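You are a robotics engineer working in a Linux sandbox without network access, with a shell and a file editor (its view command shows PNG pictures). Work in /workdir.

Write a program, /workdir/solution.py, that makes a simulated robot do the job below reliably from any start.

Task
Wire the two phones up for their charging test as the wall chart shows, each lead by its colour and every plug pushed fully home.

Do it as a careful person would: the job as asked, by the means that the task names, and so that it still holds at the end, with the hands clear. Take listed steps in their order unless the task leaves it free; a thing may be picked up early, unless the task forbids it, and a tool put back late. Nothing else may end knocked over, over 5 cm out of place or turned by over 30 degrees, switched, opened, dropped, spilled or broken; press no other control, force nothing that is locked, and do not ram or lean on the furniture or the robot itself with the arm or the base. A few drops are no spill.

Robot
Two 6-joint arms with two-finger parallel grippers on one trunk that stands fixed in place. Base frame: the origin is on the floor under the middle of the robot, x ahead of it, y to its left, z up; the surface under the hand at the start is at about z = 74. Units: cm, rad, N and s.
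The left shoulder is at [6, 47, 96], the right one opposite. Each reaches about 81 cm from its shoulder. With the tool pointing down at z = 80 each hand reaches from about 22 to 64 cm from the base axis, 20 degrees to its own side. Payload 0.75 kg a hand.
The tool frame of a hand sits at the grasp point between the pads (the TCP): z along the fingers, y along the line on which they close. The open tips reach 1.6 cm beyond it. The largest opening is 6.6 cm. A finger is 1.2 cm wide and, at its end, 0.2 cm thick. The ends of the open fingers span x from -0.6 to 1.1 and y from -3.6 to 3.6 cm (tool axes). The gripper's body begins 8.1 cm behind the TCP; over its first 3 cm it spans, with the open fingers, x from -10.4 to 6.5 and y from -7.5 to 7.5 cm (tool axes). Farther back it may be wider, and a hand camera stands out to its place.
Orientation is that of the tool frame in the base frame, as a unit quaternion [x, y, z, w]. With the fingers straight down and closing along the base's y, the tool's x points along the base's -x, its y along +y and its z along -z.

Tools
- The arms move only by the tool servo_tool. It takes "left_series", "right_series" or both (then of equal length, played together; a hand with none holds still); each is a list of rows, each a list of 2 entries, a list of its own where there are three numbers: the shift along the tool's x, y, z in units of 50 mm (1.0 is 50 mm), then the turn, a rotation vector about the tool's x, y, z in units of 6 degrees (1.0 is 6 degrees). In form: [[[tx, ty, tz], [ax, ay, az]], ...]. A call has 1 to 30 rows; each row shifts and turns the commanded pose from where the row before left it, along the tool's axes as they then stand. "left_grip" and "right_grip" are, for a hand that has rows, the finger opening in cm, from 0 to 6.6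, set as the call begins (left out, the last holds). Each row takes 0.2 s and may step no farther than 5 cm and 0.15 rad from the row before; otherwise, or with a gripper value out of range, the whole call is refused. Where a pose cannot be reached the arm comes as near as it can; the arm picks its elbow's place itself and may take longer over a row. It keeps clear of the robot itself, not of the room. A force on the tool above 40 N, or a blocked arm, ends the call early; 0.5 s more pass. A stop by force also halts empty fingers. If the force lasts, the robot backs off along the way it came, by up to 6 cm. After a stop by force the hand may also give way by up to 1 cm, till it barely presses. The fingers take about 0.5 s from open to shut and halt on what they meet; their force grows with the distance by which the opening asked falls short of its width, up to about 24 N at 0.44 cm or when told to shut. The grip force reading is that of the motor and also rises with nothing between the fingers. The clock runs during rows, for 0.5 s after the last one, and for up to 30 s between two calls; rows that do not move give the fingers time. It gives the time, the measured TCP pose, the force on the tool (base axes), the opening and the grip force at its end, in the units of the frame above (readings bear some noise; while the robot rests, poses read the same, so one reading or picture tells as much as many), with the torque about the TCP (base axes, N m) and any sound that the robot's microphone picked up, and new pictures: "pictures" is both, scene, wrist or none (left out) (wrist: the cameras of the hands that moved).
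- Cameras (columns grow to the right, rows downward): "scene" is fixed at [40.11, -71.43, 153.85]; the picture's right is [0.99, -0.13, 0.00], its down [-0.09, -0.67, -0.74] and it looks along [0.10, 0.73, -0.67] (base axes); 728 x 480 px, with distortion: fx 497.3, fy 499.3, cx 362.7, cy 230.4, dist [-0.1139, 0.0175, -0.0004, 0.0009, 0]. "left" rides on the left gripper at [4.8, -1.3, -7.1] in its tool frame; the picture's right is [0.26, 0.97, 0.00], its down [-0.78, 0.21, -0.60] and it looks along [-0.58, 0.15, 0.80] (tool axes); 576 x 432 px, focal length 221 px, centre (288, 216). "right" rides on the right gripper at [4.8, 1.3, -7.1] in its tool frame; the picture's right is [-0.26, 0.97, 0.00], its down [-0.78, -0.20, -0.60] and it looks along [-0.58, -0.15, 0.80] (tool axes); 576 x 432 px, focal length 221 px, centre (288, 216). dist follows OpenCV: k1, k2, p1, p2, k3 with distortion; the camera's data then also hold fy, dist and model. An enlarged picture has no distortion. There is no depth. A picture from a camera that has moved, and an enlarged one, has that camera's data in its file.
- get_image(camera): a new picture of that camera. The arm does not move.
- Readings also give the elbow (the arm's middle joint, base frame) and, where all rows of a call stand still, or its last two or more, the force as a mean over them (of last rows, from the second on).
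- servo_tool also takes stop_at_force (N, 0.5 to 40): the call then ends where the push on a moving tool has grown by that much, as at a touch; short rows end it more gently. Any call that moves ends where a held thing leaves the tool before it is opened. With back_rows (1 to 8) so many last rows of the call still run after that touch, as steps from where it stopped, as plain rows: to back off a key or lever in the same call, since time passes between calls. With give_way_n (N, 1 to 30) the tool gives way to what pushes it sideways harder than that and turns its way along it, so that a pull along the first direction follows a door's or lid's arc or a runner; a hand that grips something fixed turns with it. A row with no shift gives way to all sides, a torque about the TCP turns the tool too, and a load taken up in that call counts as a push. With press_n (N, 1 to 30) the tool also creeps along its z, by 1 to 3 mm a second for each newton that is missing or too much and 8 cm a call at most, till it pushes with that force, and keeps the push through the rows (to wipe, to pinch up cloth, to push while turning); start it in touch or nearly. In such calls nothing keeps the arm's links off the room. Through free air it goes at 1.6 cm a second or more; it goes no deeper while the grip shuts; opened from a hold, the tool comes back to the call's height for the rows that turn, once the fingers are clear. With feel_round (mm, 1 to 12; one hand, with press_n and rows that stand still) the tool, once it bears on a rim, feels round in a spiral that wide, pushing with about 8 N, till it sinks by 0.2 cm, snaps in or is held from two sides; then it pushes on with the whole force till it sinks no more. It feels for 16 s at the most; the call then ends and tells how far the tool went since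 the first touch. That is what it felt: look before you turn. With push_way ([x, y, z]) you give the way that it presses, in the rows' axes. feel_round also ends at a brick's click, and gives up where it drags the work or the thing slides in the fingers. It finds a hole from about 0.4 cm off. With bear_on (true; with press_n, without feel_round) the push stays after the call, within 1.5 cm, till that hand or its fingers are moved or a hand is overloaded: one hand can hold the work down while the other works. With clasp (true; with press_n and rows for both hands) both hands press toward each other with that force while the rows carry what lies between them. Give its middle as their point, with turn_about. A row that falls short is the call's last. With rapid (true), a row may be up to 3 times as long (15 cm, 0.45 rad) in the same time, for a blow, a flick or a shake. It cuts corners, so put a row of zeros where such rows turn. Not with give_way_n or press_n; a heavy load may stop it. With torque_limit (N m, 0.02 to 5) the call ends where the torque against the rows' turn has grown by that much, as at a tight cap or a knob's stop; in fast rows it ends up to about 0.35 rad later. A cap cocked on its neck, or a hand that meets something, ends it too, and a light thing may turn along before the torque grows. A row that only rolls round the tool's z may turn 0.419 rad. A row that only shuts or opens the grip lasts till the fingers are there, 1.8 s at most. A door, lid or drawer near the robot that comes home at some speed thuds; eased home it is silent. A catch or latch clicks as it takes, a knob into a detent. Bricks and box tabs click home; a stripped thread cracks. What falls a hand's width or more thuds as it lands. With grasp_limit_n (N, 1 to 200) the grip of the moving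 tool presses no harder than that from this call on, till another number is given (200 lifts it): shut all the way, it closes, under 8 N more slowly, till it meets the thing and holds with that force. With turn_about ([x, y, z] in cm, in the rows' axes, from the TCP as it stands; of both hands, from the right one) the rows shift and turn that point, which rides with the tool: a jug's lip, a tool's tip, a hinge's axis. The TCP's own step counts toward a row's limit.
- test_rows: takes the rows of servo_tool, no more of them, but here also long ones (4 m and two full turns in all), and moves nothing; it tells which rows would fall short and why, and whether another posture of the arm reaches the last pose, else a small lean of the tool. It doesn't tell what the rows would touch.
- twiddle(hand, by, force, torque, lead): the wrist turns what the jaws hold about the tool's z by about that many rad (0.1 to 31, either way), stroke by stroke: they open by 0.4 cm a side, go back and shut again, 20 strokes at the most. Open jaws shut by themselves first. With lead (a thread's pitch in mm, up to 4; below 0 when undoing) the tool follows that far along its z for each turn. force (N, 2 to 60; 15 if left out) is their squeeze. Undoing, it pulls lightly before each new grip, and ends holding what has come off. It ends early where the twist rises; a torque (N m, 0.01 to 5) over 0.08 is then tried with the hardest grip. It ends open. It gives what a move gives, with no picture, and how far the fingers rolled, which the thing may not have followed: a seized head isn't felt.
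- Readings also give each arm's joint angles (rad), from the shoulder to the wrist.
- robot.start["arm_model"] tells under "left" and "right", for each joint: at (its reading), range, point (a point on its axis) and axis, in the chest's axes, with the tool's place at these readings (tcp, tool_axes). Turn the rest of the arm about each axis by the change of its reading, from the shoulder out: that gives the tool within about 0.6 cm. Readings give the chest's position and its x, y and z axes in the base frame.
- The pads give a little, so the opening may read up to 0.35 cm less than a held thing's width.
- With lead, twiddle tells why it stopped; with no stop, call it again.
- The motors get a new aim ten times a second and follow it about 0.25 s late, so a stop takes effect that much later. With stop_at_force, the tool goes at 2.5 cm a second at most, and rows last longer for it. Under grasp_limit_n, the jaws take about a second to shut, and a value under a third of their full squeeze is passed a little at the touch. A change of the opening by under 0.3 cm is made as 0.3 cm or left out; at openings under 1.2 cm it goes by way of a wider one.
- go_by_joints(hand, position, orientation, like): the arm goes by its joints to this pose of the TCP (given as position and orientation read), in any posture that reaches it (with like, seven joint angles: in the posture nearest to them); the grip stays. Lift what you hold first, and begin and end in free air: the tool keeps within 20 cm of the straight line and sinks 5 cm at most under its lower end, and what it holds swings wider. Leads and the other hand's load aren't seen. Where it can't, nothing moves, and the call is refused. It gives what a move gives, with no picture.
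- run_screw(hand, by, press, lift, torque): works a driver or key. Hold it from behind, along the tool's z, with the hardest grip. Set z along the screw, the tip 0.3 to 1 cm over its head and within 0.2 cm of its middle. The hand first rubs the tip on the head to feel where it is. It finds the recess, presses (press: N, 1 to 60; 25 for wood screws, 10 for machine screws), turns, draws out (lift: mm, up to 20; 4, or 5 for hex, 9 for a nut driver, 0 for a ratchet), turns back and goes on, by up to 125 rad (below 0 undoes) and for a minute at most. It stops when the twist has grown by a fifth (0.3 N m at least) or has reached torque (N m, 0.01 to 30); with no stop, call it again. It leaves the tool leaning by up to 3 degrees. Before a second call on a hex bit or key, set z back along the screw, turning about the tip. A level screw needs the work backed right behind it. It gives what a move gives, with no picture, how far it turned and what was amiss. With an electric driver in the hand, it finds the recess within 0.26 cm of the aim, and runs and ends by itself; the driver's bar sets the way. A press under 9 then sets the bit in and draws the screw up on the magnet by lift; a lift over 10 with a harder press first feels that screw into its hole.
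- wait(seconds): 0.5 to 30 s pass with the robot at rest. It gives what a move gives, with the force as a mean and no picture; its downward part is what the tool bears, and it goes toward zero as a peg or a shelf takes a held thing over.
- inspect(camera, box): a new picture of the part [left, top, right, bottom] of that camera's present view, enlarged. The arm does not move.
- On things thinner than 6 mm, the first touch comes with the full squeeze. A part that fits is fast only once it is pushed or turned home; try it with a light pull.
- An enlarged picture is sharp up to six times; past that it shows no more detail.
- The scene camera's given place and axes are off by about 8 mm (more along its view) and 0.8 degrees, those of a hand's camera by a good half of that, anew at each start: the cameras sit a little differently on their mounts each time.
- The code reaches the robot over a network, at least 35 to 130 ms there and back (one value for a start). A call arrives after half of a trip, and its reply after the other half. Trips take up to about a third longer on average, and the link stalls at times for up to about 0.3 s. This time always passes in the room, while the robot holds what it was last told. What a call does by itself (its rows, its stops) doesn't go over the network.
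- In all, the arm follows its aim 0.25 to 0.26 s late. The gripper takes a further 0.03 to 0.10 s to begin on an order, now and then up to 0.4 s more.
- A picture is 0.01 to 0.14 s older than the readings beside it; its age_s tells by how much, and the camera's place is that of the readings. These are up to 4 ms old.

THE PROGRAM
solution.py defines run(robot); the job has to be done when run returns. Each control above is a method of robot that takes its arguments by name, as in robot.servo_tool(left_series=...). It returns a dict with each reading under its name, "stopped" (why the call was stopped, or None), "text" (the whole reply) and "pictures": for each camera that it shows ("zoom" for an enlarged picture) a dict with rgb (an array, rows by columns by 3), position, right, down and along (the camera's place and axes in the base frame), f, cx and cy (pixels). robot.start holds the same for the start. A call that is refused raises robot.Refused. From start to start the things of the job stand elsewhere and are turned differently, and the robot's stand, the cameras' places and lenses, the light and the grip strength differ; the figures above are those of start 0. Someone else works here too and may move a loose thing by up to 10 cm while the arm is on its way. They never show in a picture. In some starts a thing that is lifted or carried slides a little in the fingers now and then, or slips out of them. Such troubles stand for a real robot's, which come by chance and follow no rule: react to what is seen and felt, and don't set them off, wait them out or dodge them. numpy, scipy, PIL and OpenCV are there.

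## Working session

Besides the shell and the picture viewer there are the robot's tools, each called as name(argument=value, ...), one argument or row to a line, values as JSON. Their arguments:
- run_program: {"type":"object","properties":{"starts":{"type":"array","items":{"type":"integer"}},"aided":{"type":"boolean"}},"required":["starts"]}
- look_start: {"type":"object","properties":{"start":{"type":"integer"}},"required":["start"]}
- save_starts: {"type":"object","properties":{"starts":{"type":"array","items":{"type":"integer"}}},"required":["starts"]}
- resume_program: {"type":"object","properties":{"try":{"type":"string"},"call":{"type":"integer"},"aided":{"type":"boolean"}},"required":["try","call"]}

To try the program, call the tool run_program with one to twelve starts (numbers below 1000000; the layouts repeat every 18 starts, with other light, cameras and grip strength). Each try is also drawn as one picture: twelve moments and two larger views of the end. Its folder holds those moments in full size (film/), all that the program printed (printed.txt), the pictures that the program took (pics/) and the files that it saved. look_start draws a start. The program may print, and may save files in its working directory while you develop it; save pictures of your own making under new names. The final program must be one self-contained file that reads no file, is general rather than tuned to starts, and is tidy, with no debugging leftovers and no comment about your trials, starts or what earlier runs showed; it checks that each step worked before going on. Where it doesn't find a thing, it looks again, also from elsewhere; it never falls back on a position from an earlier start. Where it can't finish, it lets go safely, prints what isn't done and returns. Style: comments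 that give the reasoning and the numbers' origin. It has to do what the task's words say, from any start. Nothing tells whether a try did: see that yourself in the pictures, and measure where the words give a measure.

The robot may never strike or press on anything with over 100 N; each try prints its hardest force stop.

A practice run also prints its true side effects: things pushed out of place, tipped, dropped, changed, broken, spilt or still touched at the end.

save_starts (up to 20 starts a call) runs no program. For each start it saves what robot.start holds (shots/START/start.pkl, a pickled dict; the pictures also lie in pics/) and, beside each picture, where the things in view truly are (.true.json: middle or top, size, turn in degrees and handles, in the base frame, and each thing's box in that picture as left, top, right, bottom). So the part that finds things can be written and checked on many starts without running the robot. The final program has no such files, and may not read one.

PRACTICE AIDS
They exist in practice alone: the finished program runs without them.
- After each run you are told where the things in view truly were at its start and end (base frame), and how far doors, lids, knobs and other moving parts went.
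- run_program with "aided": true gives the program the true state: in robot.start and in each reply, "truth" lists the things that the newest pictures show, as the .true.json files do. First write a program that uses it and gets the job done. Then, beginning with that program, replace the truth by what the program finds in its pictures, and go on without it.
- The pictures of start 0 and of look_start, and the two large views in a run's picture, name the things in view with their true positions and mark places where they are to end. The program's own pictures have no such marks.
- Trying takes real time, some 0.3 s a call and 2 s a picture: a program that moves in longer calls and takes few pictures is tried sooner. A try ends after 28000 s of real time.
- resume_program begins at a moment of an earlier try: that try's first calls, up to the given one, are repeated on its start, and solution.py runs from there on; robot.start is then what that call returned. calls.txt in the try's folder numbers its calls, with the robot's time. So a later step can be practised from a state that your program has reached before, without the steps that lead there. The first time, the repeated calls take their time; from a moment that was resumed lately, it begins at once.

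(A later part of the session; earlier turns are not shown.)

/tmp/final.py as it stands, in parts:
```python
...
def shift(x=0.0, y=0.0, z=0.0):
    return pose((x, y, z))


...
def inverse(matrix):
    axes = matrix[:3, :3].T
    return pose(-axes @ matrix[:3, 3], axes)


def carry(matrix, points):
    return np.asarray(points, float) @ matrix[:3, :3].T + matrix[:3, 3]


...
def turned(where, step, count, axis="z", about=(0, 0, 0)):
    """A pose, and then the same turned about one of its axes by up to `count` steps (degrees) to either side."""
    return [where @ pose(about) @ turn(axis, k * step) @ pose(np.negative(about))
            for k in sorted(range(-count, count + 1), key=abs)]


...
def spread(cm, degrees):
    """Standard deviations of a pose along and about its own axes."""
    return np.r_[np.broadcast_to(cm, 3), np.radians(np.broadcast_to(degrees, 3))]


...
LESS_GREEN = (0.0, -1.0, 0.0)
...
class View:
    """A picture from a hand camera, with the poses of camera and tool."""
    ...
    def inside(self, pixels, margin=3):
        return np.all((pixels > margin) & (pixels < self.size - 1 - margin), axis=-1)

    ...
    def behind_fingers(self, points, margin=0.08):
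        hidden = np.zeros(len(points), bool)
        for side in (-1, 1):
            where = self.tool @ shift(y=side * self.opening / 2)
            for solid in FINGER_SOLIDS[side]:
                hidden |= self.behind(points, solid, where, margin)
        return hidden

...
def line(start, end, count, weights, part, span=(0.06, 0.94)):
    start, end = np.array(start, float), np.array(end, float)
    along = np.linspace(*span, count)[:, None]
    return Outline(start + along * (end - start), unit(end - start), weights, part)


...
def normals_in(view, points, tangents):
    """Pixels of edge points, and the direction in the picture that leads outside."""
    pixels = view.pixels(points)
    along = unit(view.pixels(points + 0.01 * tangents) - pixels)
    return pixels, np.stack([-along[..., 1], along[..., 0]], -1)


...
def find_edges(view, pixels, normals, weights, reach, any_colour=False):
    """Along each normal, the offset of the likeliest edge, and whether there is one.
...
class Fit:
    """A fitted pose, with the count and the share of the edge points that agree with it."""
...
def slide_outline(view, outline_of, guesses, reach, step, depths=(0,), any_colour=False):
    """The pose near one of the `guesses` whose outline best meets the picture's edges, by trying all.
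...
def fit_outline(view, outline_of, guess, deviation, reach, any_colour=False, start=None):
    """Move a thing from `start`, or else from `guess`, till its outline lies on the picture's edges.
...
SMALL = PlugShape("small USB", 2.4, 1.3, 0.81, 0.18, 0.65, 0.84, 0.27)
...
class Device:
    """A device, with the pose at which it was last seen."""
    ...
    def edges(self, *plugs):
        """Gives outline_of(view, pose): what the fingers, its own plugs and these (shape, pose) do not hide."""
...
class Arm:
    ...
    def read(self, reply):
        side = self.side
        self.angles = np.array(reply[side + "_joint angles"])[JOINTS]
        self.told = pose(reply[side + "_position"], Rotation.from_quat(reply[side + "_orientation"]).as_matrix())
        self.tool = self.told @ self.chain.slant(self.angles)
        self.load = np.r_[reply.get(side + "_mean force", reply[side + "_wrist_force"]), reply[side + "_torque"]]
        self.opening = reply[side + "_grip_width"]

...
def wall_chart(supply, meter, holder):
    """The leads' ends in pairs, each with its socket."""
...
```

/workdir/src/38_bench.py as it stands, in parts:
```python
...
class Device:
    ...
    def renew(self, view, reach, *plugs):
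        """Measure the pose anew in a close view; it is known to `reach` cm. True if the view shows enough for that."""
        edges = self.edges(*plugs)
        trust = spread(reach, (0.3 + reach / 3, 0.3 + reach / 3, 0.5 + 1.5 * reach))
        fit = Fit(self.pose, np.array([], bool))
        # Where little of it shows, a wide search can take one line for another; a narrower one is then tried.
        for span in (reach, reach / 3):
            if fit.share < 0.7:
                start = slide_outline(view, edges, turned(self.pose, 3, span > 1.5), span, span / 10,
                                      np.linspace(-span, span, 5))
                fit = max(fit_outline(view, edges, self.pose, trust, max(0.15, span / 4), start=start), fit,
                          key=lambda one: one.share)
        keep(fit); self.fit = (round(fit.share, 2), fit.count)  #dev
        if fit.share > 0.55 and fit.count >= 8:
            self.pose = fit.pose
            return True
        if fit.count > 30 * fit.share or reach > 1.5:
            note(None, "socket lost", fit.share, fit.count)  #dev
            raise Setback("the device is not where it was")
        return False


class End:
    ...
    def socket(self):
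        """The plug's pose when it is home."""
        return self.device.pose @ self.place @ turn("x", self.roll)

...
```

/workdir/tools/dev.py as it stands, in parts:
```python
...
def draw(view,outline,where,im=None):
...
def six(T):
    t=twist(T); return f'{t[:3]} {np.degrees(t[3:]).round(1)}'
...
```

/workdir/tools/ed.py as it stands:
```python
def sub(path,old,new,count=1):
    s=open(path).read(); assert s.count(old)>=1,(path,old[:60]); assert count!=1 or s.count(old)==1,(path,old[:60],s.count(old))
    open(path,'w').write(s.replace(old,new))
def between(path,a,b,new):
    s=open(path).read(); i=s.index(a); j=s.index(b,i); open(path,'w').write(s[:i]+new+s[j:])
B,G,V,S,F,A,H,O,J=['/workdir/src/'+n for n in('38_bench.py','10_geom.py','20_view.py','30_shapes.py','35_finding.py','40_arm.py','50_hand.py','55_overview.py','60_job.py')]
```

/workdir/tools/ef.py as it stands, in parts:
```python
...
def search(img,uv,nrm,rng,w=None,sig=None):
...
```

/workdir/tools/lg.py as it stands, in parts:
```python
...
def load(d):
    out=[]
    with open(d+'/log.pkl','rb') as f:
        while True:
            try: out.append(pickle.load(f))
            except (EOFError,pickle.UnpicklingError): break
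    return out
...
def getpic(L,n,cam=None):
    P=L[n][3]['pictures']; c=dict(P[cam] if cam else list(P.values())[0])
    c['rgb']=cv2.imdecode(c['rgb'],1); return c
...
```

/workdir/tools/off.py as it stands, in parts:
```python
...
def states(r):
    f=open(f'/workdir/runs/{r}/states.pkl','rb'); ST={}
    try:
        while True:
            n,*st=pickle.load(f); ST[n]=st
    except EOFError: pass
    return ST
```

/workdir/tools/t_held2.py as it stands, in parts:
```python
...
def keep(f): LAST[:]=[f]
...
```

View /workdir/view/a.png

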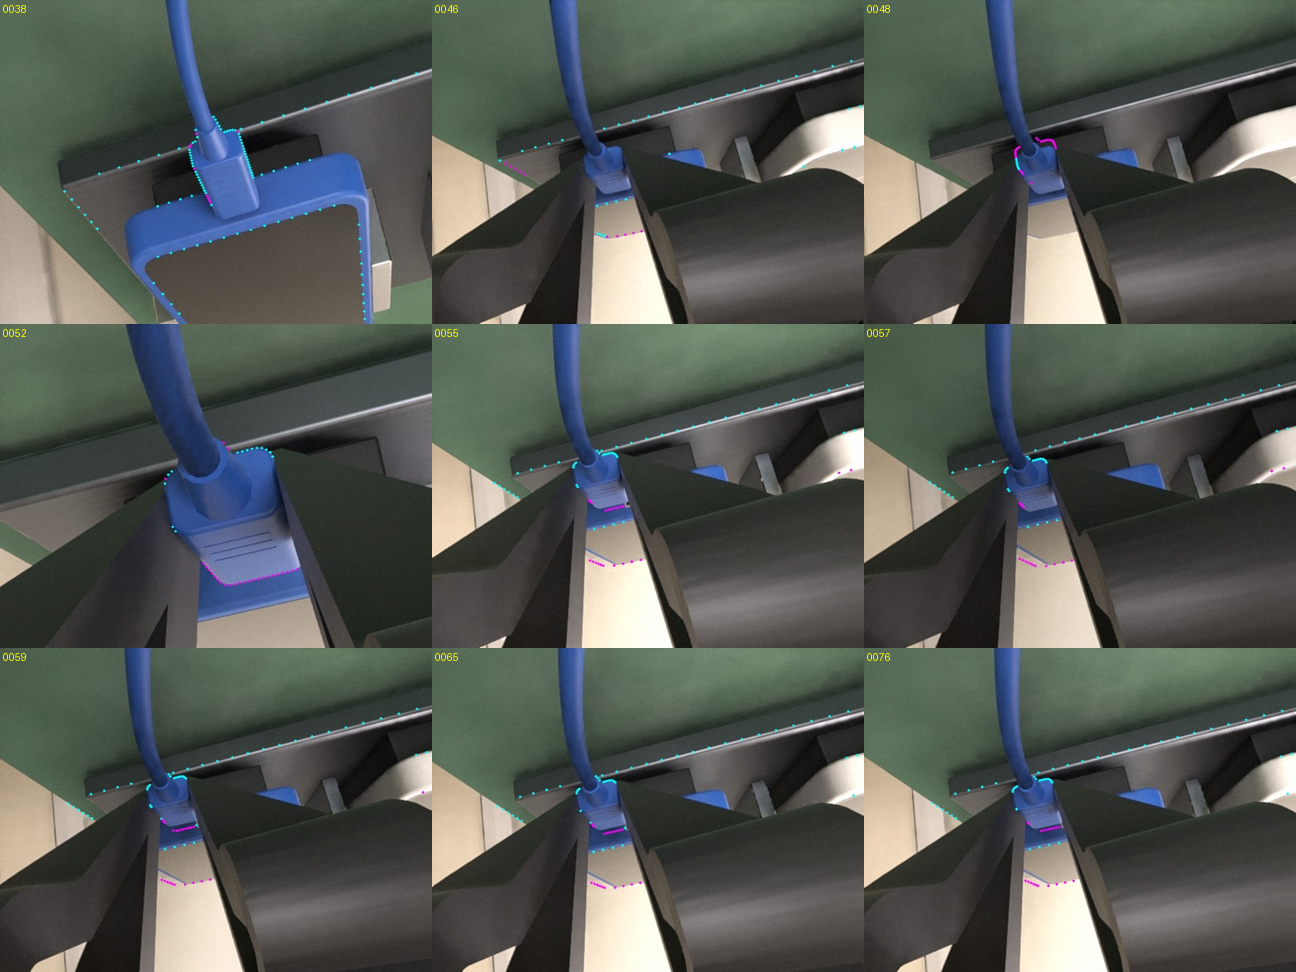

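```bash
cd /workdir && cat > /tmp/sh.py <<'EOF'
import glob,re,numpy as np,collections
R=collections.defaultdict(list); tries=collections.Counter()
for d in sorted(glob.glob('runs/03[3-6]_*')):
    cur=None; k=0; sw=0
    for l in open(d+'/notes.txt'):
        if ' PLAN ' in l:
            m=re.search(r'PLAN (\w+) .*into (\w+)',l); cur=(m.group(2),m.group(1)); k=0; sw=0
        if ' SWEEP ' in l: sw+=1
        if ' push ' in l and l.strip().endswith('True') and cur: tries[sw]+=1; cur=None
        if 'does not go in' in l and 'SETBACK' in l: tries['fail']+=1
        m=re.search(r' tip \[\s*(\S+) .*\((\S+), (\d+)\)',l)
        if m and cur:
            x=float(m.group(1)); st='look' if x<-4.5 else '-2.5' if x<-1.8 else 'near'
            R[cur[0],st].append((float(m.group(2).replace('np.float64(','').rstrip(')')),int(m.group(3)),d[5:],l.split()[0]))
for k,v in sorted(R.items()):
    s=np.array([x[0] for x in v]); print(k,len(s),np.percentile(s,[1,5,25,50]).round(2),'count',np.percentile([x[1] for x in v],[1,5,50]),[x for x in v if x[0]<.76][:8] if k[1]!='near' else '')
print(tries)
EOF
python3 /tmp/sh.py; cat tools/off.py; cat tools/mk2.py; cat src/20_view.py | sed -n 120,245p
```

```text
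('holder', '-2.5') 82 [0.64 0.86 0.9  0.93] count [28.81 39.1  55.  ] [(0.62, 29, '034_start318', '463'), (0.64, 28, '035_start318', '464')]
('holder', 'look') 83 [0.76 0.91 0.93 0.96] count [20.82 23.1  72.  ] [(0.71, 34, '034_start205', '323')]
('holder', 'near') 567 [0.76 0.81 0.88 0.92] count [32. 34. 41.] 
('meter', '-2.5') 174 [0.82 0.87 0.95 0.98] count [30.46 47.   64.  ] []
('meter', 'look') 169 [0.86 0.92 0.98 0.99] count [ 20.72  31.8  122.  ] []
('meter', 'near') 1252 [0.84 0.94 0.97 0.99] count [38.51 47.   67.  ] 
('supply', '-2.5') 87 [0.9  0.93 0.98 1.  ] count [16.74 23.9  49.  ] []
('supply', 'look') 84 [0.89 0.95 0.97 0.98] count [51.66 61.   96.5 ] [(0.66, 78, '033_start2', '309')]
('supply', 'near') 696 [0.93 0.96 0.99 1.  ] count [32. 38. 59.] 
Counter({1: 324, 2: 5, 3: 1})
"""offline: exec the solution + dev helpers"""
import sys,glob; sys.path.insert(0,'/workdir/tools')
exec(''.join(open(f).read() for f in sorted(glob.glob('/workdir/src/[0-9]*.py'))+['/workdir/tools/dev.py']))
from lg import load,getpic; from mont import mont
class FakeRobot:
    def __init__(s,start): s.start=start

def states(r):
    f=open(f'/workdir/runs/{r}/states.pkl','rb'); ST={}
    try:
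        while True:
            n,*st=pickle.load(f); ST[n]=st
    except EOFError: pass
    return ST
"""mk2.py RUN...: offline sets of held / lying plug views with the truth (in the calibrated frame)"""
exec(open('/workdir/tools/off.py').read())
import re,os
NAMES={'meter':('charge meter',7),'supply':('bench supply',9.8),'holder':('phone holder',7.6)}
SH={'banana':BANANA,'wide':WIDE,'small':SMALL}
for r in sys.argv[1:]:
    L=load('runs/'+r); ST=states(r); notes={}
    for l in open(f'runs/{r}/notes.txt'):
        if l[0].isdigit(): notes.setdefault(int(l.split()[0]),[]).append(l)
    tr={}; fix=None; cur=None; items=[]; chain=0
    for n,name,kw,d in L:
        for t in d.get('truth') or []: tr[t['name']]=t
        for l in notes.get(n-1,[]):
            m=re.search(r'(PLAN|ASIDE) (\w+) (\w+).*into (\w+) (MINUS|PLUS|OUT A|OUT B|white phone|blue phone)',l)
            if m: cur=m.groups()[1:]
            if 'CALIBRATED' in l and n in ST:
                a=np.array([ST[n][2][i][0][:2,3] for i in range(3)]); b=np.array([(upright(*tr[NAMES[k][0]]['centre'][:2],74,tr[NAMES[k][0]]['yaw']+90)@shift(-NAMES[k][1]))[:2,3] for k in('supply','meter','holder')])
                A,Bm=a-a.mean(0),b-b.mean(0); ang=np.degrees(np.arctan2(np.sum(Bm[:,0]*A[:,1]-Bm[:,1]*A[:,0]),np.sum(A*Bm)))
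                fix=shift(*a.mean(0),0.1)@turn('z',ang)@shift(*-b.mean(0))
        if name not in('inspect','get_image') or cur is None or n not in ST or kw['camera']=='scene': continue
        k=int(kw['camera']=='right'); h0,h1=ST[n-1][0][k],ST[n][0][k]; txt=''.join(notes.get(n,[]))
        if 'SEATED' in txt: cur=None; continue
        kind=None
        if ' plug [' in txt: kind='lying'
        elif h0['held'] is not None: kind=('socket' if np.allclose(h0['held'],h1['held']) and 'held change' not in txt else 'follow') if ' tip ' in txt or 'shifted' in txt else 'find'
        if not kind: continue
        sh=SH[cur[1]]; pic=list(d['pictures'].values())[0]
        if kind=='lying':
            v=[float(x) for x in re.findall(r'-?\d+\.\d*',txt.split(' plug ')[1])[:9]]; P=untwist(np.r_[v[:3],np.radians(v[3:6])]); ref=P
        else: P=None; ref=h0['tool']@h0['held']
        mid=(sh.tip-sh.length-.9)/2; T=None
        ts=[t for t in d.get('truth') or [] if t['name'].startswith(cur[0]+' '+cur[1])]
        if ts:
            t=min(ts,key=lambda t:np.linalg.norm(carry(fix,t['centre'])-carry(ref,(mid,0,0))))
            T=fix@upright(*t['centre'],t['yaw']+90)@turn('y',90-t['tilt'])@shift(-mid)
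        items.append(dict(n=n,kind=kind,end=cur,pic=pic,tool=h0['tool'],mount=h0['mount'],opening=h0['opening'],held0=h0['held'],held1=h1['held'],true=T,fit=P,off=v[6:9] if kind=='lying' else None,
             device=ST[n][2][['supply','meter','holder'].index(cur[2])][0],txt=txt))
    pickle.dump(items,open(f'sets/{r}.pkl','wb')); print(r,len(items))


def find_edges(view, pixels, normals, weights, reach, any_colour=False):
    """Along each normal, the offset of the likeliest edge, and whether there is one.

    With `any_colour`, a step of any other kind than the expected one also counts, though less.
    """
    offsets = np.arange(-reach - 3, reach + 3.01, 0.5)
    across = pixels[:, None] + offsets[None, :, None] * normals[:, None]
    sideways = normals[:, None, ::-1] * (1, -1)
    profile = sum(sample(view.rgb, across + k * sideways) for k in (-1.5, -0.5, 0.5, 1.5)) / 4
    slopes = gaussian_filter1d(profile, 2.2, axis=1, order=1, mode="nearest")
    slope = np.einsum("nsk,nk->ns", slopes, weights)
    if any_colour:
        slope = np.minimum(slope, -0.6 * np.linalg.norm(slopes, axis=2))
    # Scaled so that a sharp step gives its height as a share of the local brightness.
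    level = gaussian_filter1d(profile.max(2), 5, axis=1, mode="nearest").mean(1, keepdims=True)
    step = -6.5 * slope / (level + 15)
    peak = np.zeros(step.shape, bool)
    peak[:, 4:-4] = (step[:, 4:-4] >= step[:, 3:-5]) & (step[:, 4:-4] > step[:, 5:-3])
    peak &= step > 0.09
    merit = np.where(peak, np.sqrt(np.abs(step)) * np.exp(-0.5 * (offsets / reach) ** 2), 0)
    best = np.clip(merit.argmax(1), 1, len(offsets) - 2)
    before, top, after = (step[np.arange(len(best)), best + k] for k in (-1, 0, 1))
    fraction = np.clip(0.5 * (before - after) / (before - 2 * top + after - 1e-9), -1, 1)
    return offsets[best] + 0.5 * fraction, merit.max(1) > 0


class Fit:
    """A fitted pose, with the count and the share of the edge points that agree with it."""

    def __init__(self, where, agree):
        self.pose = where
        self.count = int(agree.sum())
        self.share = self.count / max(1, len(agree))


def slide_outline(view, outline_of, guesses, reach, step, depths=(0,), any_colour=False):
    """The pose near one of the `guesses` whose outline best meets the picture's edges, by trying all.

    Each is shifted across the line of sight by up to `reach` in steps of
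    `step`, and along it by each of `depths` (all cm). The likeliest guess comes first.
    """
    steps = np.arange(-round(reach / step), round(reach / step) + 1) * step
    best, found, image = -np.inf, guesses[0], None
    for rank, guess in enumerate(guesses):
        outline = outline_of(view, guess)
        outline = outline[view.inside(view.pixels(carry(guess, outline.points)), -60)]
        if len(outline.points) < 5:
            continue
        outline = outline[::1 + len(outline.points) // 100]
        points = carry(guess, outline.points)
        if image is None:
            sight = points.mean(0) - view.eye
            right = unit(np.cross(sight, (0.01, 0, 1)))
            shifts = spots(steps, steps, depths) @ np.array([right, np.cross(unit(sight), right), unit(sight)])
            width = max(1.5, step * view.f / np.linalg.norm(sight))
            image = cv2.GaussianBlur(view.rgb, (0, 0), width / 2)
        normals = normals_in(view, points, outline.tangents @ guess[:3, :3].T)[1]
        pixels = view.pixels(points + shifts[:, None])
        inner, outer = sample(image, pixels - width * normals), sample(image, pixels + width * normals)
        contrast = np.sum((inner - outer) * outline.weights, 2)
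        if any_colour:
            contrast = np.maximum(contrast, 0.6 * np.linalg.norm(inner - outer, axis=2))
        contrast /= np.maximum(inner, outer).max(2) + 15
        score = np.mean(np.clip(contrast, -0.25, 0.25) * view.inside(pixels), axis=1)
        # Where the picture leaves it open, as along parallel edges, the first guess should stand.
        score -= 0.007 * np.linalg.norm(shifts, axis=1) / reach + 0.001 * rank
        if score.max() > best:
            best, found = score.max(), pose(shifts[score.argmax()]) @ guess
    return found


def fit_outline(view, outline_of, guess, deviation, reach, any_colour=False, start=None):
    """Move a thing from `start`, or else from `guess`, till its outline lies on the picture's edges.

    outline_of(view, pose) gives the edge points that can be seen. `deviation`
    says how well the guess is trusted; `reach` (cm) is how far from the
    outline edges are sought at first. It then shrinks to about two pixels.
    """
    where = guess if start is None else start
    for stage in (1.0, 0.6, 0.35, 0.2, 0.1, 0.0):
        outline = outline_of(view, where)
        outline = outline[view.inside(view.pixels(carry(where, outline.points)))]
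        if not len(outline.points):
            return Fit(guess, np.array([], bool))
        points = carry(where, outline.points)
        pixels, normals = normals_in(view, points, outline.tangents @ where[:3, :3].T)
        span = max(2.5, stage * reach * view.f / np.median(np.linalg.norm(points - view.eye, axis=1)))
        offsets, found = find_edges(view, pixels, normals, outline.weights, span, any_colour)
        targets = pixels + offsets[:, None] * normals
        for _ in range(4):
            misses = np.sum((targets - view.pixels(carry(where, outline.points))) * normals, 1)
            rates = miss_rates(view, where, outline.points, normals)
            # Cauchy weights drop stray edges. Neighbouring points err alike,
            # so each counts as if it were good to a pixel or so only.
            scale = max(0.6, span / 4)
            trust = found / (1 + (misses / scale) ** 2) / (2 * scale) ** 2
            information = np.diag(deviation ** -2.0) + (rates.T * trust) @ rates
            pull = rates.T @ (trust * misses) - twist(inverse(guess) @ where) / deviation ** 2
            where = where @ untwist(np.linalg.solve(information, pull))
    return Fit(where, found & (np.abs(misses) < 1.2))


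def best_fit(view, outline_of, starts, deviation, reach, any_colour=False):
    """The best of the fits from several poses, the likeliest first. One that is plainly right ends the search."""
    best = None
    for start in starts:
        fit = fit_outline(view, outline_of, start, deviation, reach, any_colour)
        if best is None or fit.share > best.share + 0.04:
            best = fit
        if best.share > 0.9:
            break
    return best


def miss_rates(view, where, points, normals):
    """How fast each point moves along its normal (px) as the thing shifts and turns."""
    local = inverse(view.camera) @ where
    seen = carry(local, points)
    depth = np.maximum(seen[:, 2:], 0.1)
    gradient = np.c_[normals, -np.sum(normals * seen[:, :2], 1, keepdims=True) / depth] * view.f / depth
    gradient = gradient @ local[:3, :3]
    return np.c_[gradient, np.cross(points, gradient)]
```

```bash
cd /workdir && cat > /tmp/t.py <<'EOF'
exec(open('/workdir/tools/off.py').read())
r='037_start47'; L=load('runs/'+r); ST=states(r)
devs=[Device(n) for n in('supply','meter','holder')]; ends=wall_chart(*devs); end=ends[5]; dev=devs[2]
for e in ends: e.home=e is not end
def variant(view,pose0,reach,plug,span):
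    dev.pose=pose0; edges=dev.edges(plug); rr=max(span,reach)
    trust=spread(rr,(0.3+rr/3,0.3+rr/3,0.5+1.5*rr))
    start=slide_outline(view,edges,turned(pose0,3,span>1.5),span,span/10,np.linspace(-span,span,5))
    return fit_outline(view,edges,pose0,trust,max(.15,span/4),start=start)
for n,name,kw,d in L:
    if n in(38,46,53,55,57,59,70,72,87,104,121,142):
        h=ST[n][0][1]; h0=ST[n-1][0][1]; pic=getpic(d) if 0 else list(d['pictures'].values())[0]
        pic=dict(pic); pic['rgb']=cv2.imdecode(pic['rgb'],1) if pic['rgb'].ndim<3 else pic['rgb']
        v=View(pic,h0['tool'],h0['mount'],h0['opening']); p0=ST[n-1][2][2][0]
        plug=(SMALL,v.tool@h['held']) if h['held'] is not None else (SMALL,shift(z=200))
        t=[t for t in d.get('truth',[]) if 'holder' in t['name']]
        print(n,'was',six(p0),[(u['centre'],u['yaw']) for u in t])
        for span in(.8,.27,2.0):
            f=variant(v,p0,.8,plug,span); print('    ',span,six(f.pose),round(f.share,2),f.count)
EOF
python3 /tmp/t.py
```

```text
38 was [ 54.09 -23.94  73.97] [-0.1  0.4  1.5] [([61.4, -24.5, 76.3], -89.0)]
     0.8 [ 54.04 -23.91  74.1 ] [0.  0.5 1.6] 0.7 62
     0.27 [ 54.04 -23.91  74.1 ] [0.  0.5 1.6] 0.7 62
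     2.0 [ 54.04 -23.91  74.1 ] [0.  0.5 1.6] 0.7 62
46 was [ 54.04 -23.83  73.99] [0.  0.4 1.7] [([61.4, -24.5, 76.3], -89.0)]
     0.8 [ 54.   -23.83  74.09] [0.  0.5 1.6] 0.78 35
     0.27 [ 54.   -23.83  74.09] [0.  0.5 1.6] 0.78 35
     2.0 [ 53.97 -24.54  74.11] [ 0.1 -0.1  1.7] 0.79 37
53 was [ 54.04 -23.85  73.96] [-0.   0.5  1.7] [([61.4, -24.5, 76.3], -89.0)]
     0.8 [ 53.95 -24.63  74.09] [-0.1  0.3  1.4] 0.78 36
     0.27 [ 53.98 -23.83  74.07] [-0.1  0.5  1.4] 0.79 33
     2.0 [ 53.94 -24.62  74.1 ] [-0.   0.1  1.5] 0.78 36
55 was [ 54.01 -24.63  73.97] [-0.1  0.3  1.5] [([61.4, -24.5, 76.3], -89.0)]
     0.8 [ 53.99 -24.82  74.07] [-0.1  0.2  1.3] 0.62 32
     0.27 [ 53.99 -24.82  74.07] [-0.1  0.2  1.3] 0.62 32
     2.0 [ 53.99 -24.82  74.07] [-0.1  0.1  1.3] 0.62 32
57 was [ 54.03 -24.84  73.98] [-0.1  0.2  1.4] [([61.4, -24.5, 76.3], -89.0)]
     0.8 [ 53.96 -24.92  74.08] [-0.1  0.2  1.4] 0.71 32
     0.27 [ 53.96 -24.92  74.08] [-0.1  0.2  1.4] 0.71 32
     2.0 [ 53.95 -24.92  74.09] [-0.1  0.1  1.5] 0.71 32
59 was [ 54.04 -24.92  73.97] [-0.2  0.2  1.4] [([61.4, -24.5, 76.3], -89.0)]
     0.8 [ 54.03 -24.82  74.05] [-0.2  0.1  1.4] 0.62 32
     0.27 [ 54.01 -24.87  74.06] [0.  0.2 1.8] 0.62 33
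     2.0 [ 53.99 -24.87  74.08] [0.1 0.  2. ] 0.64 34
70 was [ 54.12 -24.91  73.95] [0.2 0.1 2.3] [([61.5, -24.5, 76.3], -89.0)]
     0.8 [ 53.95 -24.94  74.09] [0. 0. 2.] 0.56 30
     0.27 [ 53.95 -24.94  74.09] [0. 0. 2.] 0.56 30
     2.0 [ 53.96 -24.94  74.09] [-0.  -0.   1.9] 0.56 30
72 was [ 54.03 -24.93  74.  ] [-0.  0.  2.] [([61.5, -24.5, 76.3], -89.0)]
     0.8 [ 54.   -24.93  74.09] [ 0.1 -0.   1.9] 0.73 33
     0.27 [ 54.   -24.93  74.09] [ 0.1 -0.   1.9] 0.73 33
     2.0 [ 53.97 -24.93  74.1 ] [ 0.2 -0.2  2.1] 0.73 33
87 was [ 54.14 -24.96  73.97] [ 0.3 -0.2  2.7] [([61.5, -24.5, 76.3], -89.0)]
     0.8 [ 53.98 -24.98  74.12] [ 0.2 -0.3  2.5] 0.59 30
     0.27 [ 53.98 -24.98  74.12] [ 0.2 -0.3  2.5] 0.59 30
     2.0 [ 53.97 -24.97  74.12] [ 0.2 -0.4  2.6] 0.58 30
104 was [ 54.15 -24.9   73.96] [ 0.  -0.7  2.3] [([61.6, -24.5, 76.3], -89.0)]
     0.8 [ 53.97 -24.95  74.14] [ 0.4 -0.6  3. ] 0.59 32
     0.27 [ 53.97 -24.95  74.14] [ 0.4 -0.6  3. ] 0.59 32
     2.0 [ 53.96 -24.95  74.15] [ 0.4 -0.6  3.1] 0.61 31
121 was [ 54.11 -24.86  73.98] [ 0.1 -1.   2.4] [([61.6, -24.5, 76.3], -89.0)]
     0.8 [ 53.94 -24.95  74.11] [ 0.4 -0.8  3.1] 0.58 31
     0.27 [ 53.97 -24.86  74.1 ] [ 0.1 -1.   2.3] 0.52 27
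     2.0 [ 52.68 -24.15  73.92] [ 0.5 -0.8  3.1] 0.67 28
142 was [ 54.14 -24.89  73.97] [ 0.1 -1.2  2.5] [([61.6, -24.5, 76.3], -89.0)]
     0.8 [ 53.94 -24.91  74.16] [ 0.4 -1.1  2.9] 0.6 32
     0.27 [ 53.93 -24.92  74.16] [ 0.4 -1.1  3. ] 0.6 32
     2.0 [ 53.91 -24.92  74.17] [ 0.5 -1.1  3.1] 0.6 31
```

```bash
cd /workdir && grep -n "def holder_outline" -A42 src/30_shapes.py; cat > /tmp/t2.py <<'EOF'
exec(open('/tmp/t.py').read().split('for n,name,kw,d in L:')[0])
ims=[]
for n,name,kw,d in L:
    if n in(53,):
        h=ST[n][0][1]; h0=ST[n-1][0][1]; pic=dict(list(d['pictures'].values())[0]); pic['rgb']=cv2.imdecode(pic['rgb'],1) if pic['rgb'].ndim<3 else pic['rgb']
        v=View(pic,h0['tool'],h0['mount'],h0['opening']); p0=ST[n-1][2][2][0]; plug=(SMALL,v.tool@h['held'])
        for span in(.27,.8):
            f=variant(v,p0,.8,plug,span); ims.append(draw(v,dev.edges(plug)(v,f.pose),f.pose))
im=np.vstack([cv2.resize(i[40:360],None,fx=2,fy=2,interpolation=cv2.INTER_CUBIC) for i in ims]); cv2.imwrite('view/a.png',im[...,::-1])
EOF
python3 /tmp/t2.py
```

```text
172:def holder_outline():
173-    # The base is taken at the shine on its top edge: its foot is lost in its shadow.
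174-    outline = line((0.63, 10.9, 1.32), (0.63, -10.9, 1.32), 30, BRIGHTER, "case")
175-    outline += line((3.4, 10.9, 1.37), (0.7, 10.9, 1.37), 6, LESS_GREEN, "case")
176-    outline += line((0.7, -10.9, 1.37), (3.4, -10.9, 1.37), 6, LESS_GREEN, "case")
177-    for (name, (y, z)), weights in zip(SOCKETS["holder"].items(), (BRIGHTER, BLUER)):
178-        outline += rectangle(y, z, 0.96, 0.36, (8, 4), DARKER, name)
179-        outline += line((0, y + 2.6, 3.41), (0, y - 2.6, 3.41), 14, weights, "case")
180-        screen = [(0.43, y + 3.34, 4.71), (0.43, y - 3.34, 4.71), (14.75, y - 3.34, 4.71), (14.75, y + 3.34, 4.71)]
181-        for k, count in enumerate((14, 14, 8, 14)):
182-            outline += line(screen[k], screen[(k + 1) % 4], count, np.negative(weights), "display", (0.1, 0.9))
183-    return outline
184-
185-
186-DEVICE_OUTLINES = {"meter": meter_outline(), "supply": supply_outline(), "holder": holder_outline()}
187-
188-
```

View /workdir/view/a.png

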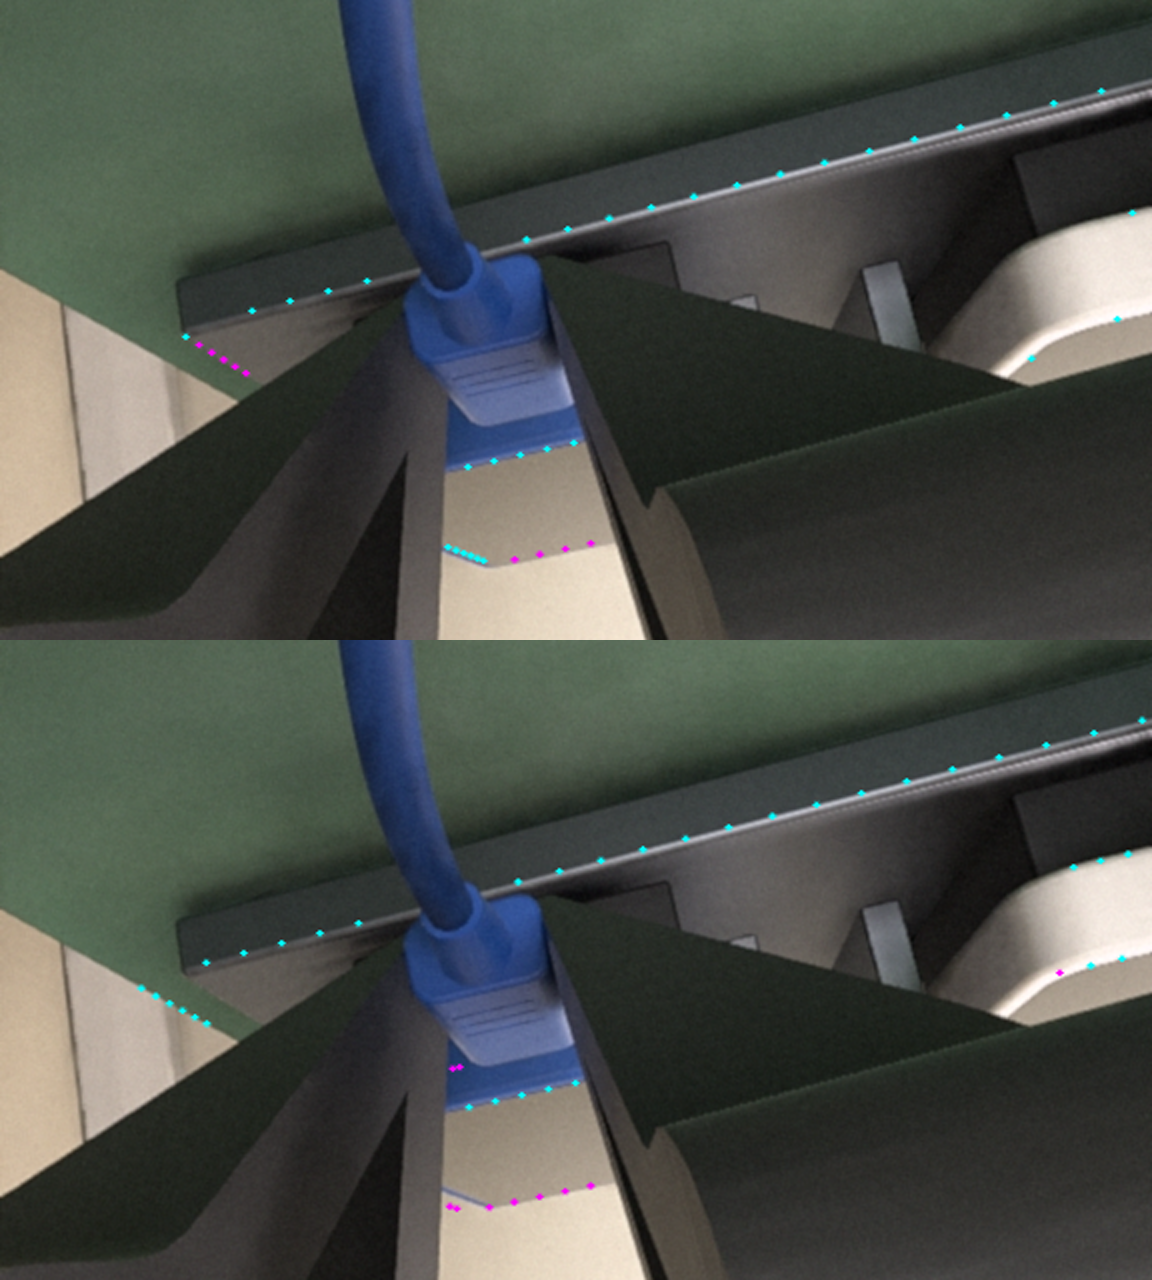

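```bash
cd /workdir && grep -n "LESS_GREEN\|^DARKER\|^BRIGHTER\|^BLUER" src/20_view.py src/30_shapes.py | head; grep -n "^def line" -A14 src/*.py; cat > tools/mk3.py <<'EOF'
"""mk3.py: offline set of all socket views of the holder"""
exec(open('/workdir/tools/off.py').read())
import re
items=[]
for d in sorted(glob.glob('runs/03[3-7]_*')):
    r=d[5:]; want={}; cur=None
    if r.startswith('037'): cur=('blue','holder')
    for l in open(d+'/notes.txt'):
        m=re.search(r'(PLAN|SEATED) (\w+) .*into (\w+)',l)
        if m: cur=m.groups()[1:]
        m=re.search(r'^(\d+) (\w) tip \[\s*(\S+) ',l)
        if m and cur and cur[1]=='holder': want[int(m.group(1))]=(cur[0],int(m.group(2)=='R'),float(m.group(3)))
    ST=states(r); f=open(d+'/log.pkl','rb')
    while True:
        try: n,name,kw,rep=pickle.load(f)
        except Exception: break
        if n in want and rep['pictures'] and n in ST:
            col,k,x=want[n]
            if x>-0.3 and n%3: continue
            h0,h1=ST[n-1][0][k],ST[n][0][k]
            if h1['held'] is None: continue
            items.append(dict(r=r,n=n,col=col,x=x,pic=list(rep['pictures'].values())[0],tool=h0['tool'],mount=h0['mount'],opening=h0['opening'],held=h1['held'],before=ST[n-1][2][2][0],after=ST[n][2][2][0],homes=[e[0] for e in ST[n][1]]))
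pickle.dump(items,open('sets/holder.pkl','wb')); print(len(items))
EOF
python3 tools/mk3.py; python3 - <<'EOF'
import pickle,numpy as np
I=pickle.load(open('/workdir/sets/holder.pkl','rb'))
for lo,hi in((-9,-4.5),(-4.5,-1.8),(-1.8,-.7),(-.7,9)):
    d=np.array([(np.linalg.inv(i['before'])@i['after'])[:3,3] for i in I if lo<i['x']<=hi and not i['r'].startswith('037')])
    print(lo,len(d),np.percentile(np.abs(d),[50,90,99,100],axis=0).round(2).tolist())
EOF
```

```text
src/20_view.py:6:DARKER = (-0.33, -0.34, -0.33)
src/20_view.py:7:BRIGHTER = (0.33, 0.34, 0.33)
src/20_view.py:8:LESS_GREEN = (0.0, -1.0, 0.0)
src/20_view.py:11:BLUER = (-0.7, -0.2, 0.9)
src/30_shapes.py:117:PLUG_WEIGHTS = {"black": LESS_GREEN, "red": REDDER, "blue": BLUER, "white": MORE_BLUE}
src/30_shapes.py:145:               else circle(y, z, 0.75, 24, LESS_GREEN, name) + circle(y, z, 0.24, 8, DARKER, name))
src/30_shapes.py:175:    outline += line((3.4, 10.9, 1.37), (0.7, 10.9, 1.37), 6, LESS_GREEN, "case")
src/30_shapes.py:176:    outline += line((0.7, -10.9, 1.37), (3.4, -10.9, 1.37), 6, LESS_GREEN, "case")
src/20_view.py:88:def line(start, end, count, weights, part, span=(0.06, 0.94)):
src/20_view.py-89-    start, end = np.array(start, float), np.array(end, float)
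src/20_view.py-90-    along = np.linspace(*span, count)[:, None]
src/20_view.py-91-    return Outline(start + along * (end - start), unit(end - start), weights, part)
src/20_view.py-92-
src/20_view.py-93-
src/20_view.py-94-def rectangle(y, z, width, height, counts, weights, part):
src/20_view.py-95-    """A rectangle about (y, z) on a front, which is the plane x = 0 seen from -x."""
src/20_view.py-96-    corners = [(0, y + a * width / 2, z + b * height / 2) for a, b in ((1, -1), (-1, -1), (-1, 1), (1, 1))]
src/20_view.py-97-    sides = [line(corners[k], corners[(k + 1) % 4], counts[k % 2], weights, part, (0.12, 0.88))
src/20_view.py-98-             for k in range(4)]
src/20_view.py-99-    return sum(sides[1:], sides[0])
src/20_view.py-100-
src/20_view.py-101-
src/20_view.py-102-def circle(y, z, radius, count, weights, part):
507
-9 83 [[0.05, 0.05, 0.19], [0.19, 0.14, 0.29], [0.73, 0.67, 0.59], [1.48, 0.74, 1.63]]
-4.5 82 [[0.06, 0.03, 0.05], [0.13, 0.07, 0.09], [0.18, 0.11, 0.16], [0.19, 0.14, 0.22]]
-1.8 83 [[0.03, 0.02, 0.01], [0.07, 0.05, 0.04], [0.25, 0.13, 0.3], [0.82, 0.35, 1.36]]
-0.7 230 [[0.02, 0.01, 0.01], [0.03, 0.04, 0.03], [0.05, 0.06, 0.04], [0.07, 0.31, 0.08]]
```

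```bash
cd /workdir && cat > /tmp/t3.py <<'EOF'
exec(open('/workdir/tools/off.py').read())
I=pickle.load(open('sets/holder.pkl','rb'))
# where is the base's upright corner?
res={1:[],-1:[]}
for i in I:
    if i['r'].startswith('037') or i['x']>-1.8: continue
    pic=dict(i['pic']); pic['rgb']=cv2.imdecode(pic['rgb'],1); v=View(pic,i['tool'],i['mount'],i['opening'])
    for s in(1,-1):
        o=line((0.63,10.9*s,0.3),(0.63,10.9*s,1.2),4,LESS_GREEN,'case') if s>0 else line((0.63,10.9*s,1.2),(0.63,10.9*s,0.3),4,LESS_GREEN,'case')
        p=carry(i['after'],o.points); px,nr=normals_in(v,p,o.tangents@i['after'][:3,:3].T)
        if v.inside(px).all() and not v.behind_fingers(p,.04).any():
            off,found=find_edges(v,px,nr,o.weights,8); sc=np.linalg.norm(p[0]-v.eye)/v.f
            res[s].append((i['x'],carry(inverse(i['after']),v.eye)[1],found.mean(),np.median(off)*sc))
for s in res:
    a=np.array(res[s]); print(s,len(a)); 
    for lo,hi in((-9,-4.5),(-4.5,0)):
        b=a[(a[:,0]>lo)&(a[:,0]<=hi)]
        if len(b): print('  ',lo,len(b),'eye y',b[:,1].mean().round(1),'found',b[:,2].mean().round(2),'off',np.percentile(b[:,3],[10,25,50,75,90]))
EOF
python3 /tmp/t3.py
```

```text
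1 80
   -9 40 eye y 6.7 found 0.09 off [-0.41 -0.39 -0.37 -0.36 -0.35]
   -4.5 40 eye y 6.7 found 0.32 off [-0.4  -0.38 -0.36  0.08  0.14]
-1 56
   -9 36 eye y -4.0 found 0.06 off [-0.39 -0.38 -0.37 -0.36 -0.36]
   -4.5 20 eye y -4.3 found 0.06 off [-0.4  -0.4  -0.38 -0.37 -0.36]
```

```bash
cd /workdir && sed -i "s/'case') if s>0 else/'case') if s<0 else/" /tmp/t3.py && python3 /tmp/t3.py
```

```text
1 80
   -9 40 eye y 6.7 found 0.99 off [-0.06 -0.02  0.02  0.06  0.08]
   -4.5 40 eye y 6.7 found 0.99 off [-0.07 -0.05 -0.01  0.03  0.06]
-1 56
   -9 36 eye y -4.0 found 1.0 off [-0.01  0.    0.03  0.06  0.08]
   -4.5 20 eye y -4.3 found 1.0 off [-0.02  0.01  0.02  0.04  0.06]
```

```bash
cd /workdir && cat > /tmp/t4.py <<'EOF'
exec(open('/workdir/tools/off.py').read())
note=lambda *a:None; keep=lambda *a:None
I=pickle.load(open('sets/holder.pkl','rb'))
devs=[Device(n) for n in('supply','meter','holder')]; ends=wall_chart(*devs); dev=devs[2]
rng=np.random.default_rng(0); out=[]
import time; t0=time.time()
for i in I:
    if i['r'].startswith('037') and i['n']>46 or i['x']>-0.3 and i['n']%2: continue
    pic=dict(i['pic']); pic['rgb']=cv2.imdecode(pic['rgb'],1); v=View(pic,i['tool'],i['mount'],i['opening'])
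    for e,h in zip(ends,i['homes']): e.home=h
    end=ends[5 if i['col']=='blue' else 7]; reach=2.0 if i['x']<-4.5 else 0.8 if i['x']<-1.8 else 0.5
    for k in range(2):
        dy=0 if k==0 else rng.choice([-1,1])*reach*0.5
        dev.pose=i['before']@shift(y=dy)
        try: dev.renew(v,reach,(SMALL,v.tool@i['held']))
        except Setback: pass
        e=(inverse(i['after']@end.place)@end.socket())[:3,3]
        out.append((reach,k,*e,dev.fit[0],i['r'],i['n']))
for reach in(2.0,.8,.5):
    for k in(0,1):
        a=np.array([o[2:6] for o in out if o[0]==reach and o[1]==k])
        print(reach,k,len(a),'mean',a.mean(0),'p95',np.percentile(np.abs(a[:,:3]),95,axis=0),'share5',np.percentile(a[:,3],5).round(2),[(o[6],o[7],np.round(o[2:6],2).tolist()) for o in out if o[0]==reach and o[1]==k and np.abs(o[2:5]).max()>.2][:6])
print(time.time()-t0)
EOF
python3 /tmp/t4.py; cat > /tmp/e.py <<'EOF'
exec(open('tools/ed.py').read())
sub(S, """    outline += line((3.4, 10.9, 1.37), (0.7, 10.9, 1.37), 6, LESS_GREEN, "case")
    outline += line((0.7, -10.9, 1.37), (3.4, -10.9, 1.37), 6, LESS_GREEN, "case")
""","""    for ends in (((3.4, 10.9, 1.37), (0.7, 10.9, 1.37)), ((0.63, 10.9, 1.2), (0.63, 10.9, 0.3)),
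                 ((0.7, -10.9, 1.37), (3.4, -10.9, 1.37)), ((0.63, -10.9, 0.3), (0.63, -10.9, 1.2))):
        outline += line(*ends, 4, LESS_GREEN, "case")
""")
between(B, "        fit = Fit(self.pose, np.array([], bool))\n", "        keep(fit); self.fit", """        near, far = (fit_outline(view, edges, self.pose, trust, max(0.15, span / 4), start=slide_outline(
            view, edges, turned(self.pose, 3, span > 1.5), span, span / 10, np.linspace(-span, span, 5)))
            for span in (reach / 3, reach))
        # Where little of it shows, a wide search can take one line for another, so it has to do clearly better.
        fit = far if far.share > near.share + 0.04 else near
""")
EOF
python3 /tmp/e.py; grep -n "def renew" -A22 src/38_bench.py; python3 /tmp/t4.py
```

```text
2.0 0 83 mean [-0.03  0.    0.02  0.96] p95 [0.07 0.06 0.1 ] share5 0.91 [('034_start205', 323, [-1.4, 0.68, 1.72, 1.0])]
2.0 1 83 mean [-0.03 -0.01  0.01  0.95] p95 [0.07 0.06 0.1 ] share5 0.91 [('033_start10', 309, [0.06, -1.27, -0.06, 0.69]), ('034_start205', 323, [-1.4, 0.68, 1.72, 1.0])]
0.8 0 82 mean [-0.02 -0.01 -0.01  0.93] p95 [0.07 0.05 0.11] share5 0.86 []
0.8 1 82 mean [-0.02  0.   -0.01  0.93] p95 [0.07 0.05 0.11] share5 0.86 [('034_start318', 463, [-0.1, 0.43, 0.13, 0.61]), ('035_start318', 464, [-0.11, 0.41, 0.09, 0.6])]
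0.5 0 246 mean [-0.01 -0.01 -0.01  0.92] p95 [0.06 0.05 0.1 ] share5 0.8 [('034_start205', 327, [0.77, -0.34, -1.31, 0.38])]
0.5 1 246 mean [-0.01 -0.02 -0.01  0.92] p95 [0.06 0.06 0.1 ] share5 0.8 [('034_start205', 327, [0.77, -0.59, -1.31, 0.38]), ('035_start6', 450, [-0.34, -0.41, 0.14, 0.71]), ('035_start6', 454, [-0.27, -0.37, 0.1, 0.67]), ('035_start6', 462, [-0.27, -0.43, 0.07, 0.71]), ('036_start6', 442, [-0.07, -0.47, -0.06, 0.79]), ('036_start6', 444, [-0.05, -0.44, -0.03, 0.8])]
49.82212972640991
58:    def renew(self, view, reach, *plugs):
59-        """Measure the pose anew in a close view; it is known to `reach` cm. True if the view shows enough for that."""
60-        edges = self.edges(*plugs)
61-        trust = spread(reach, (0.3 + reach / 3, 0.3 + reach / 3, 0.5 + 1.5 * reach))
62-        near, far = (fit_outline(view, edges, self.pose, trust, max(0.15, span / 4), start=slide_outline(
63-            view, edges, turned(self.pose, 3, span > 1.5), span, span / 10, np.linspace(-span, span, 5)))
64-            for span in (reach / 3, reach))
65-        # Where little of it shows, a wide search can take one line for another, so it has to do clearly better.
66-        fit = far if far.share > near.share + 0.04 else near
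67-        keep(fit); self.fit = (round(fit.share, 2), fit.count)  #dev
68-        if fit.share > 0.55 and fit.count >= 8:
69-            self.pose = fit.pose
70-            return True
71-        if fit.count > 30 * fit.share or reach > 1.5:
72-            note(None, "socket lost", fit.share, fit.count)  #dev
73-            raise Setback("the device is not where it was")
74-        return False
75-
76-
77-class End:
78-    """One end of a lead, and the socket that the wall chart gives it."""
79-
80-    def __init__(self, colour, shape, device, label):
2.0 0 83 mean [-0.03 -0.    0.02  0.95] p95 [0.08 0.06 0.11] share5 0.9 [('034_start205', 323, [-1.4, 0.68, 1.72, 1.0])]
2.0 1 83 mean [-0.03 -0.02  0.02  0.95] p95 [0.08 0.06 0.11] share5 0.9 [('033_start10', 309, [0.06, -1.27, -0.06, 0.66]), ('034_start205', 323, [-1.4, 0.68, 1.72, 1.0])]
0.8 0 82 mean [-0.01 -0.01 -0.01  0.93] p95 [0.08 0.05 0.11] share5 0.88 []
0.8 1 82 mean [-0.01  0.   -0.01  0.93] p95 [0.08 0.05 0.11] share5 0.88 [('034_start318', 463, [-0.1, 0.43, 0.13, 0.58]), ('035_start318', 464, [-0.11, 0.41, 0.09, 0.57])]
0.5 0 246 mean [-0.   -0.01 -0.02  0.92] p95 [0.06 0.07 0.1 ] share5 0.82 [('034_start205', 327, [0.77, -0.34, -1.31, 0.38]), ('036_start6', 450, [0.1, 0.33, -0.11, 0.88])]
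0.5 1 246 mean [-0.   -0.01 -0.02  0.92] p95 [0.06 0.08 0.09] share5 0.82 [('034_start205', 327, [0.77, -0.59, -1.31, 0.38]), ('036_start6', 450, [0.09, 0.34, -0.11, 0.88])]
86.83324193954468
```

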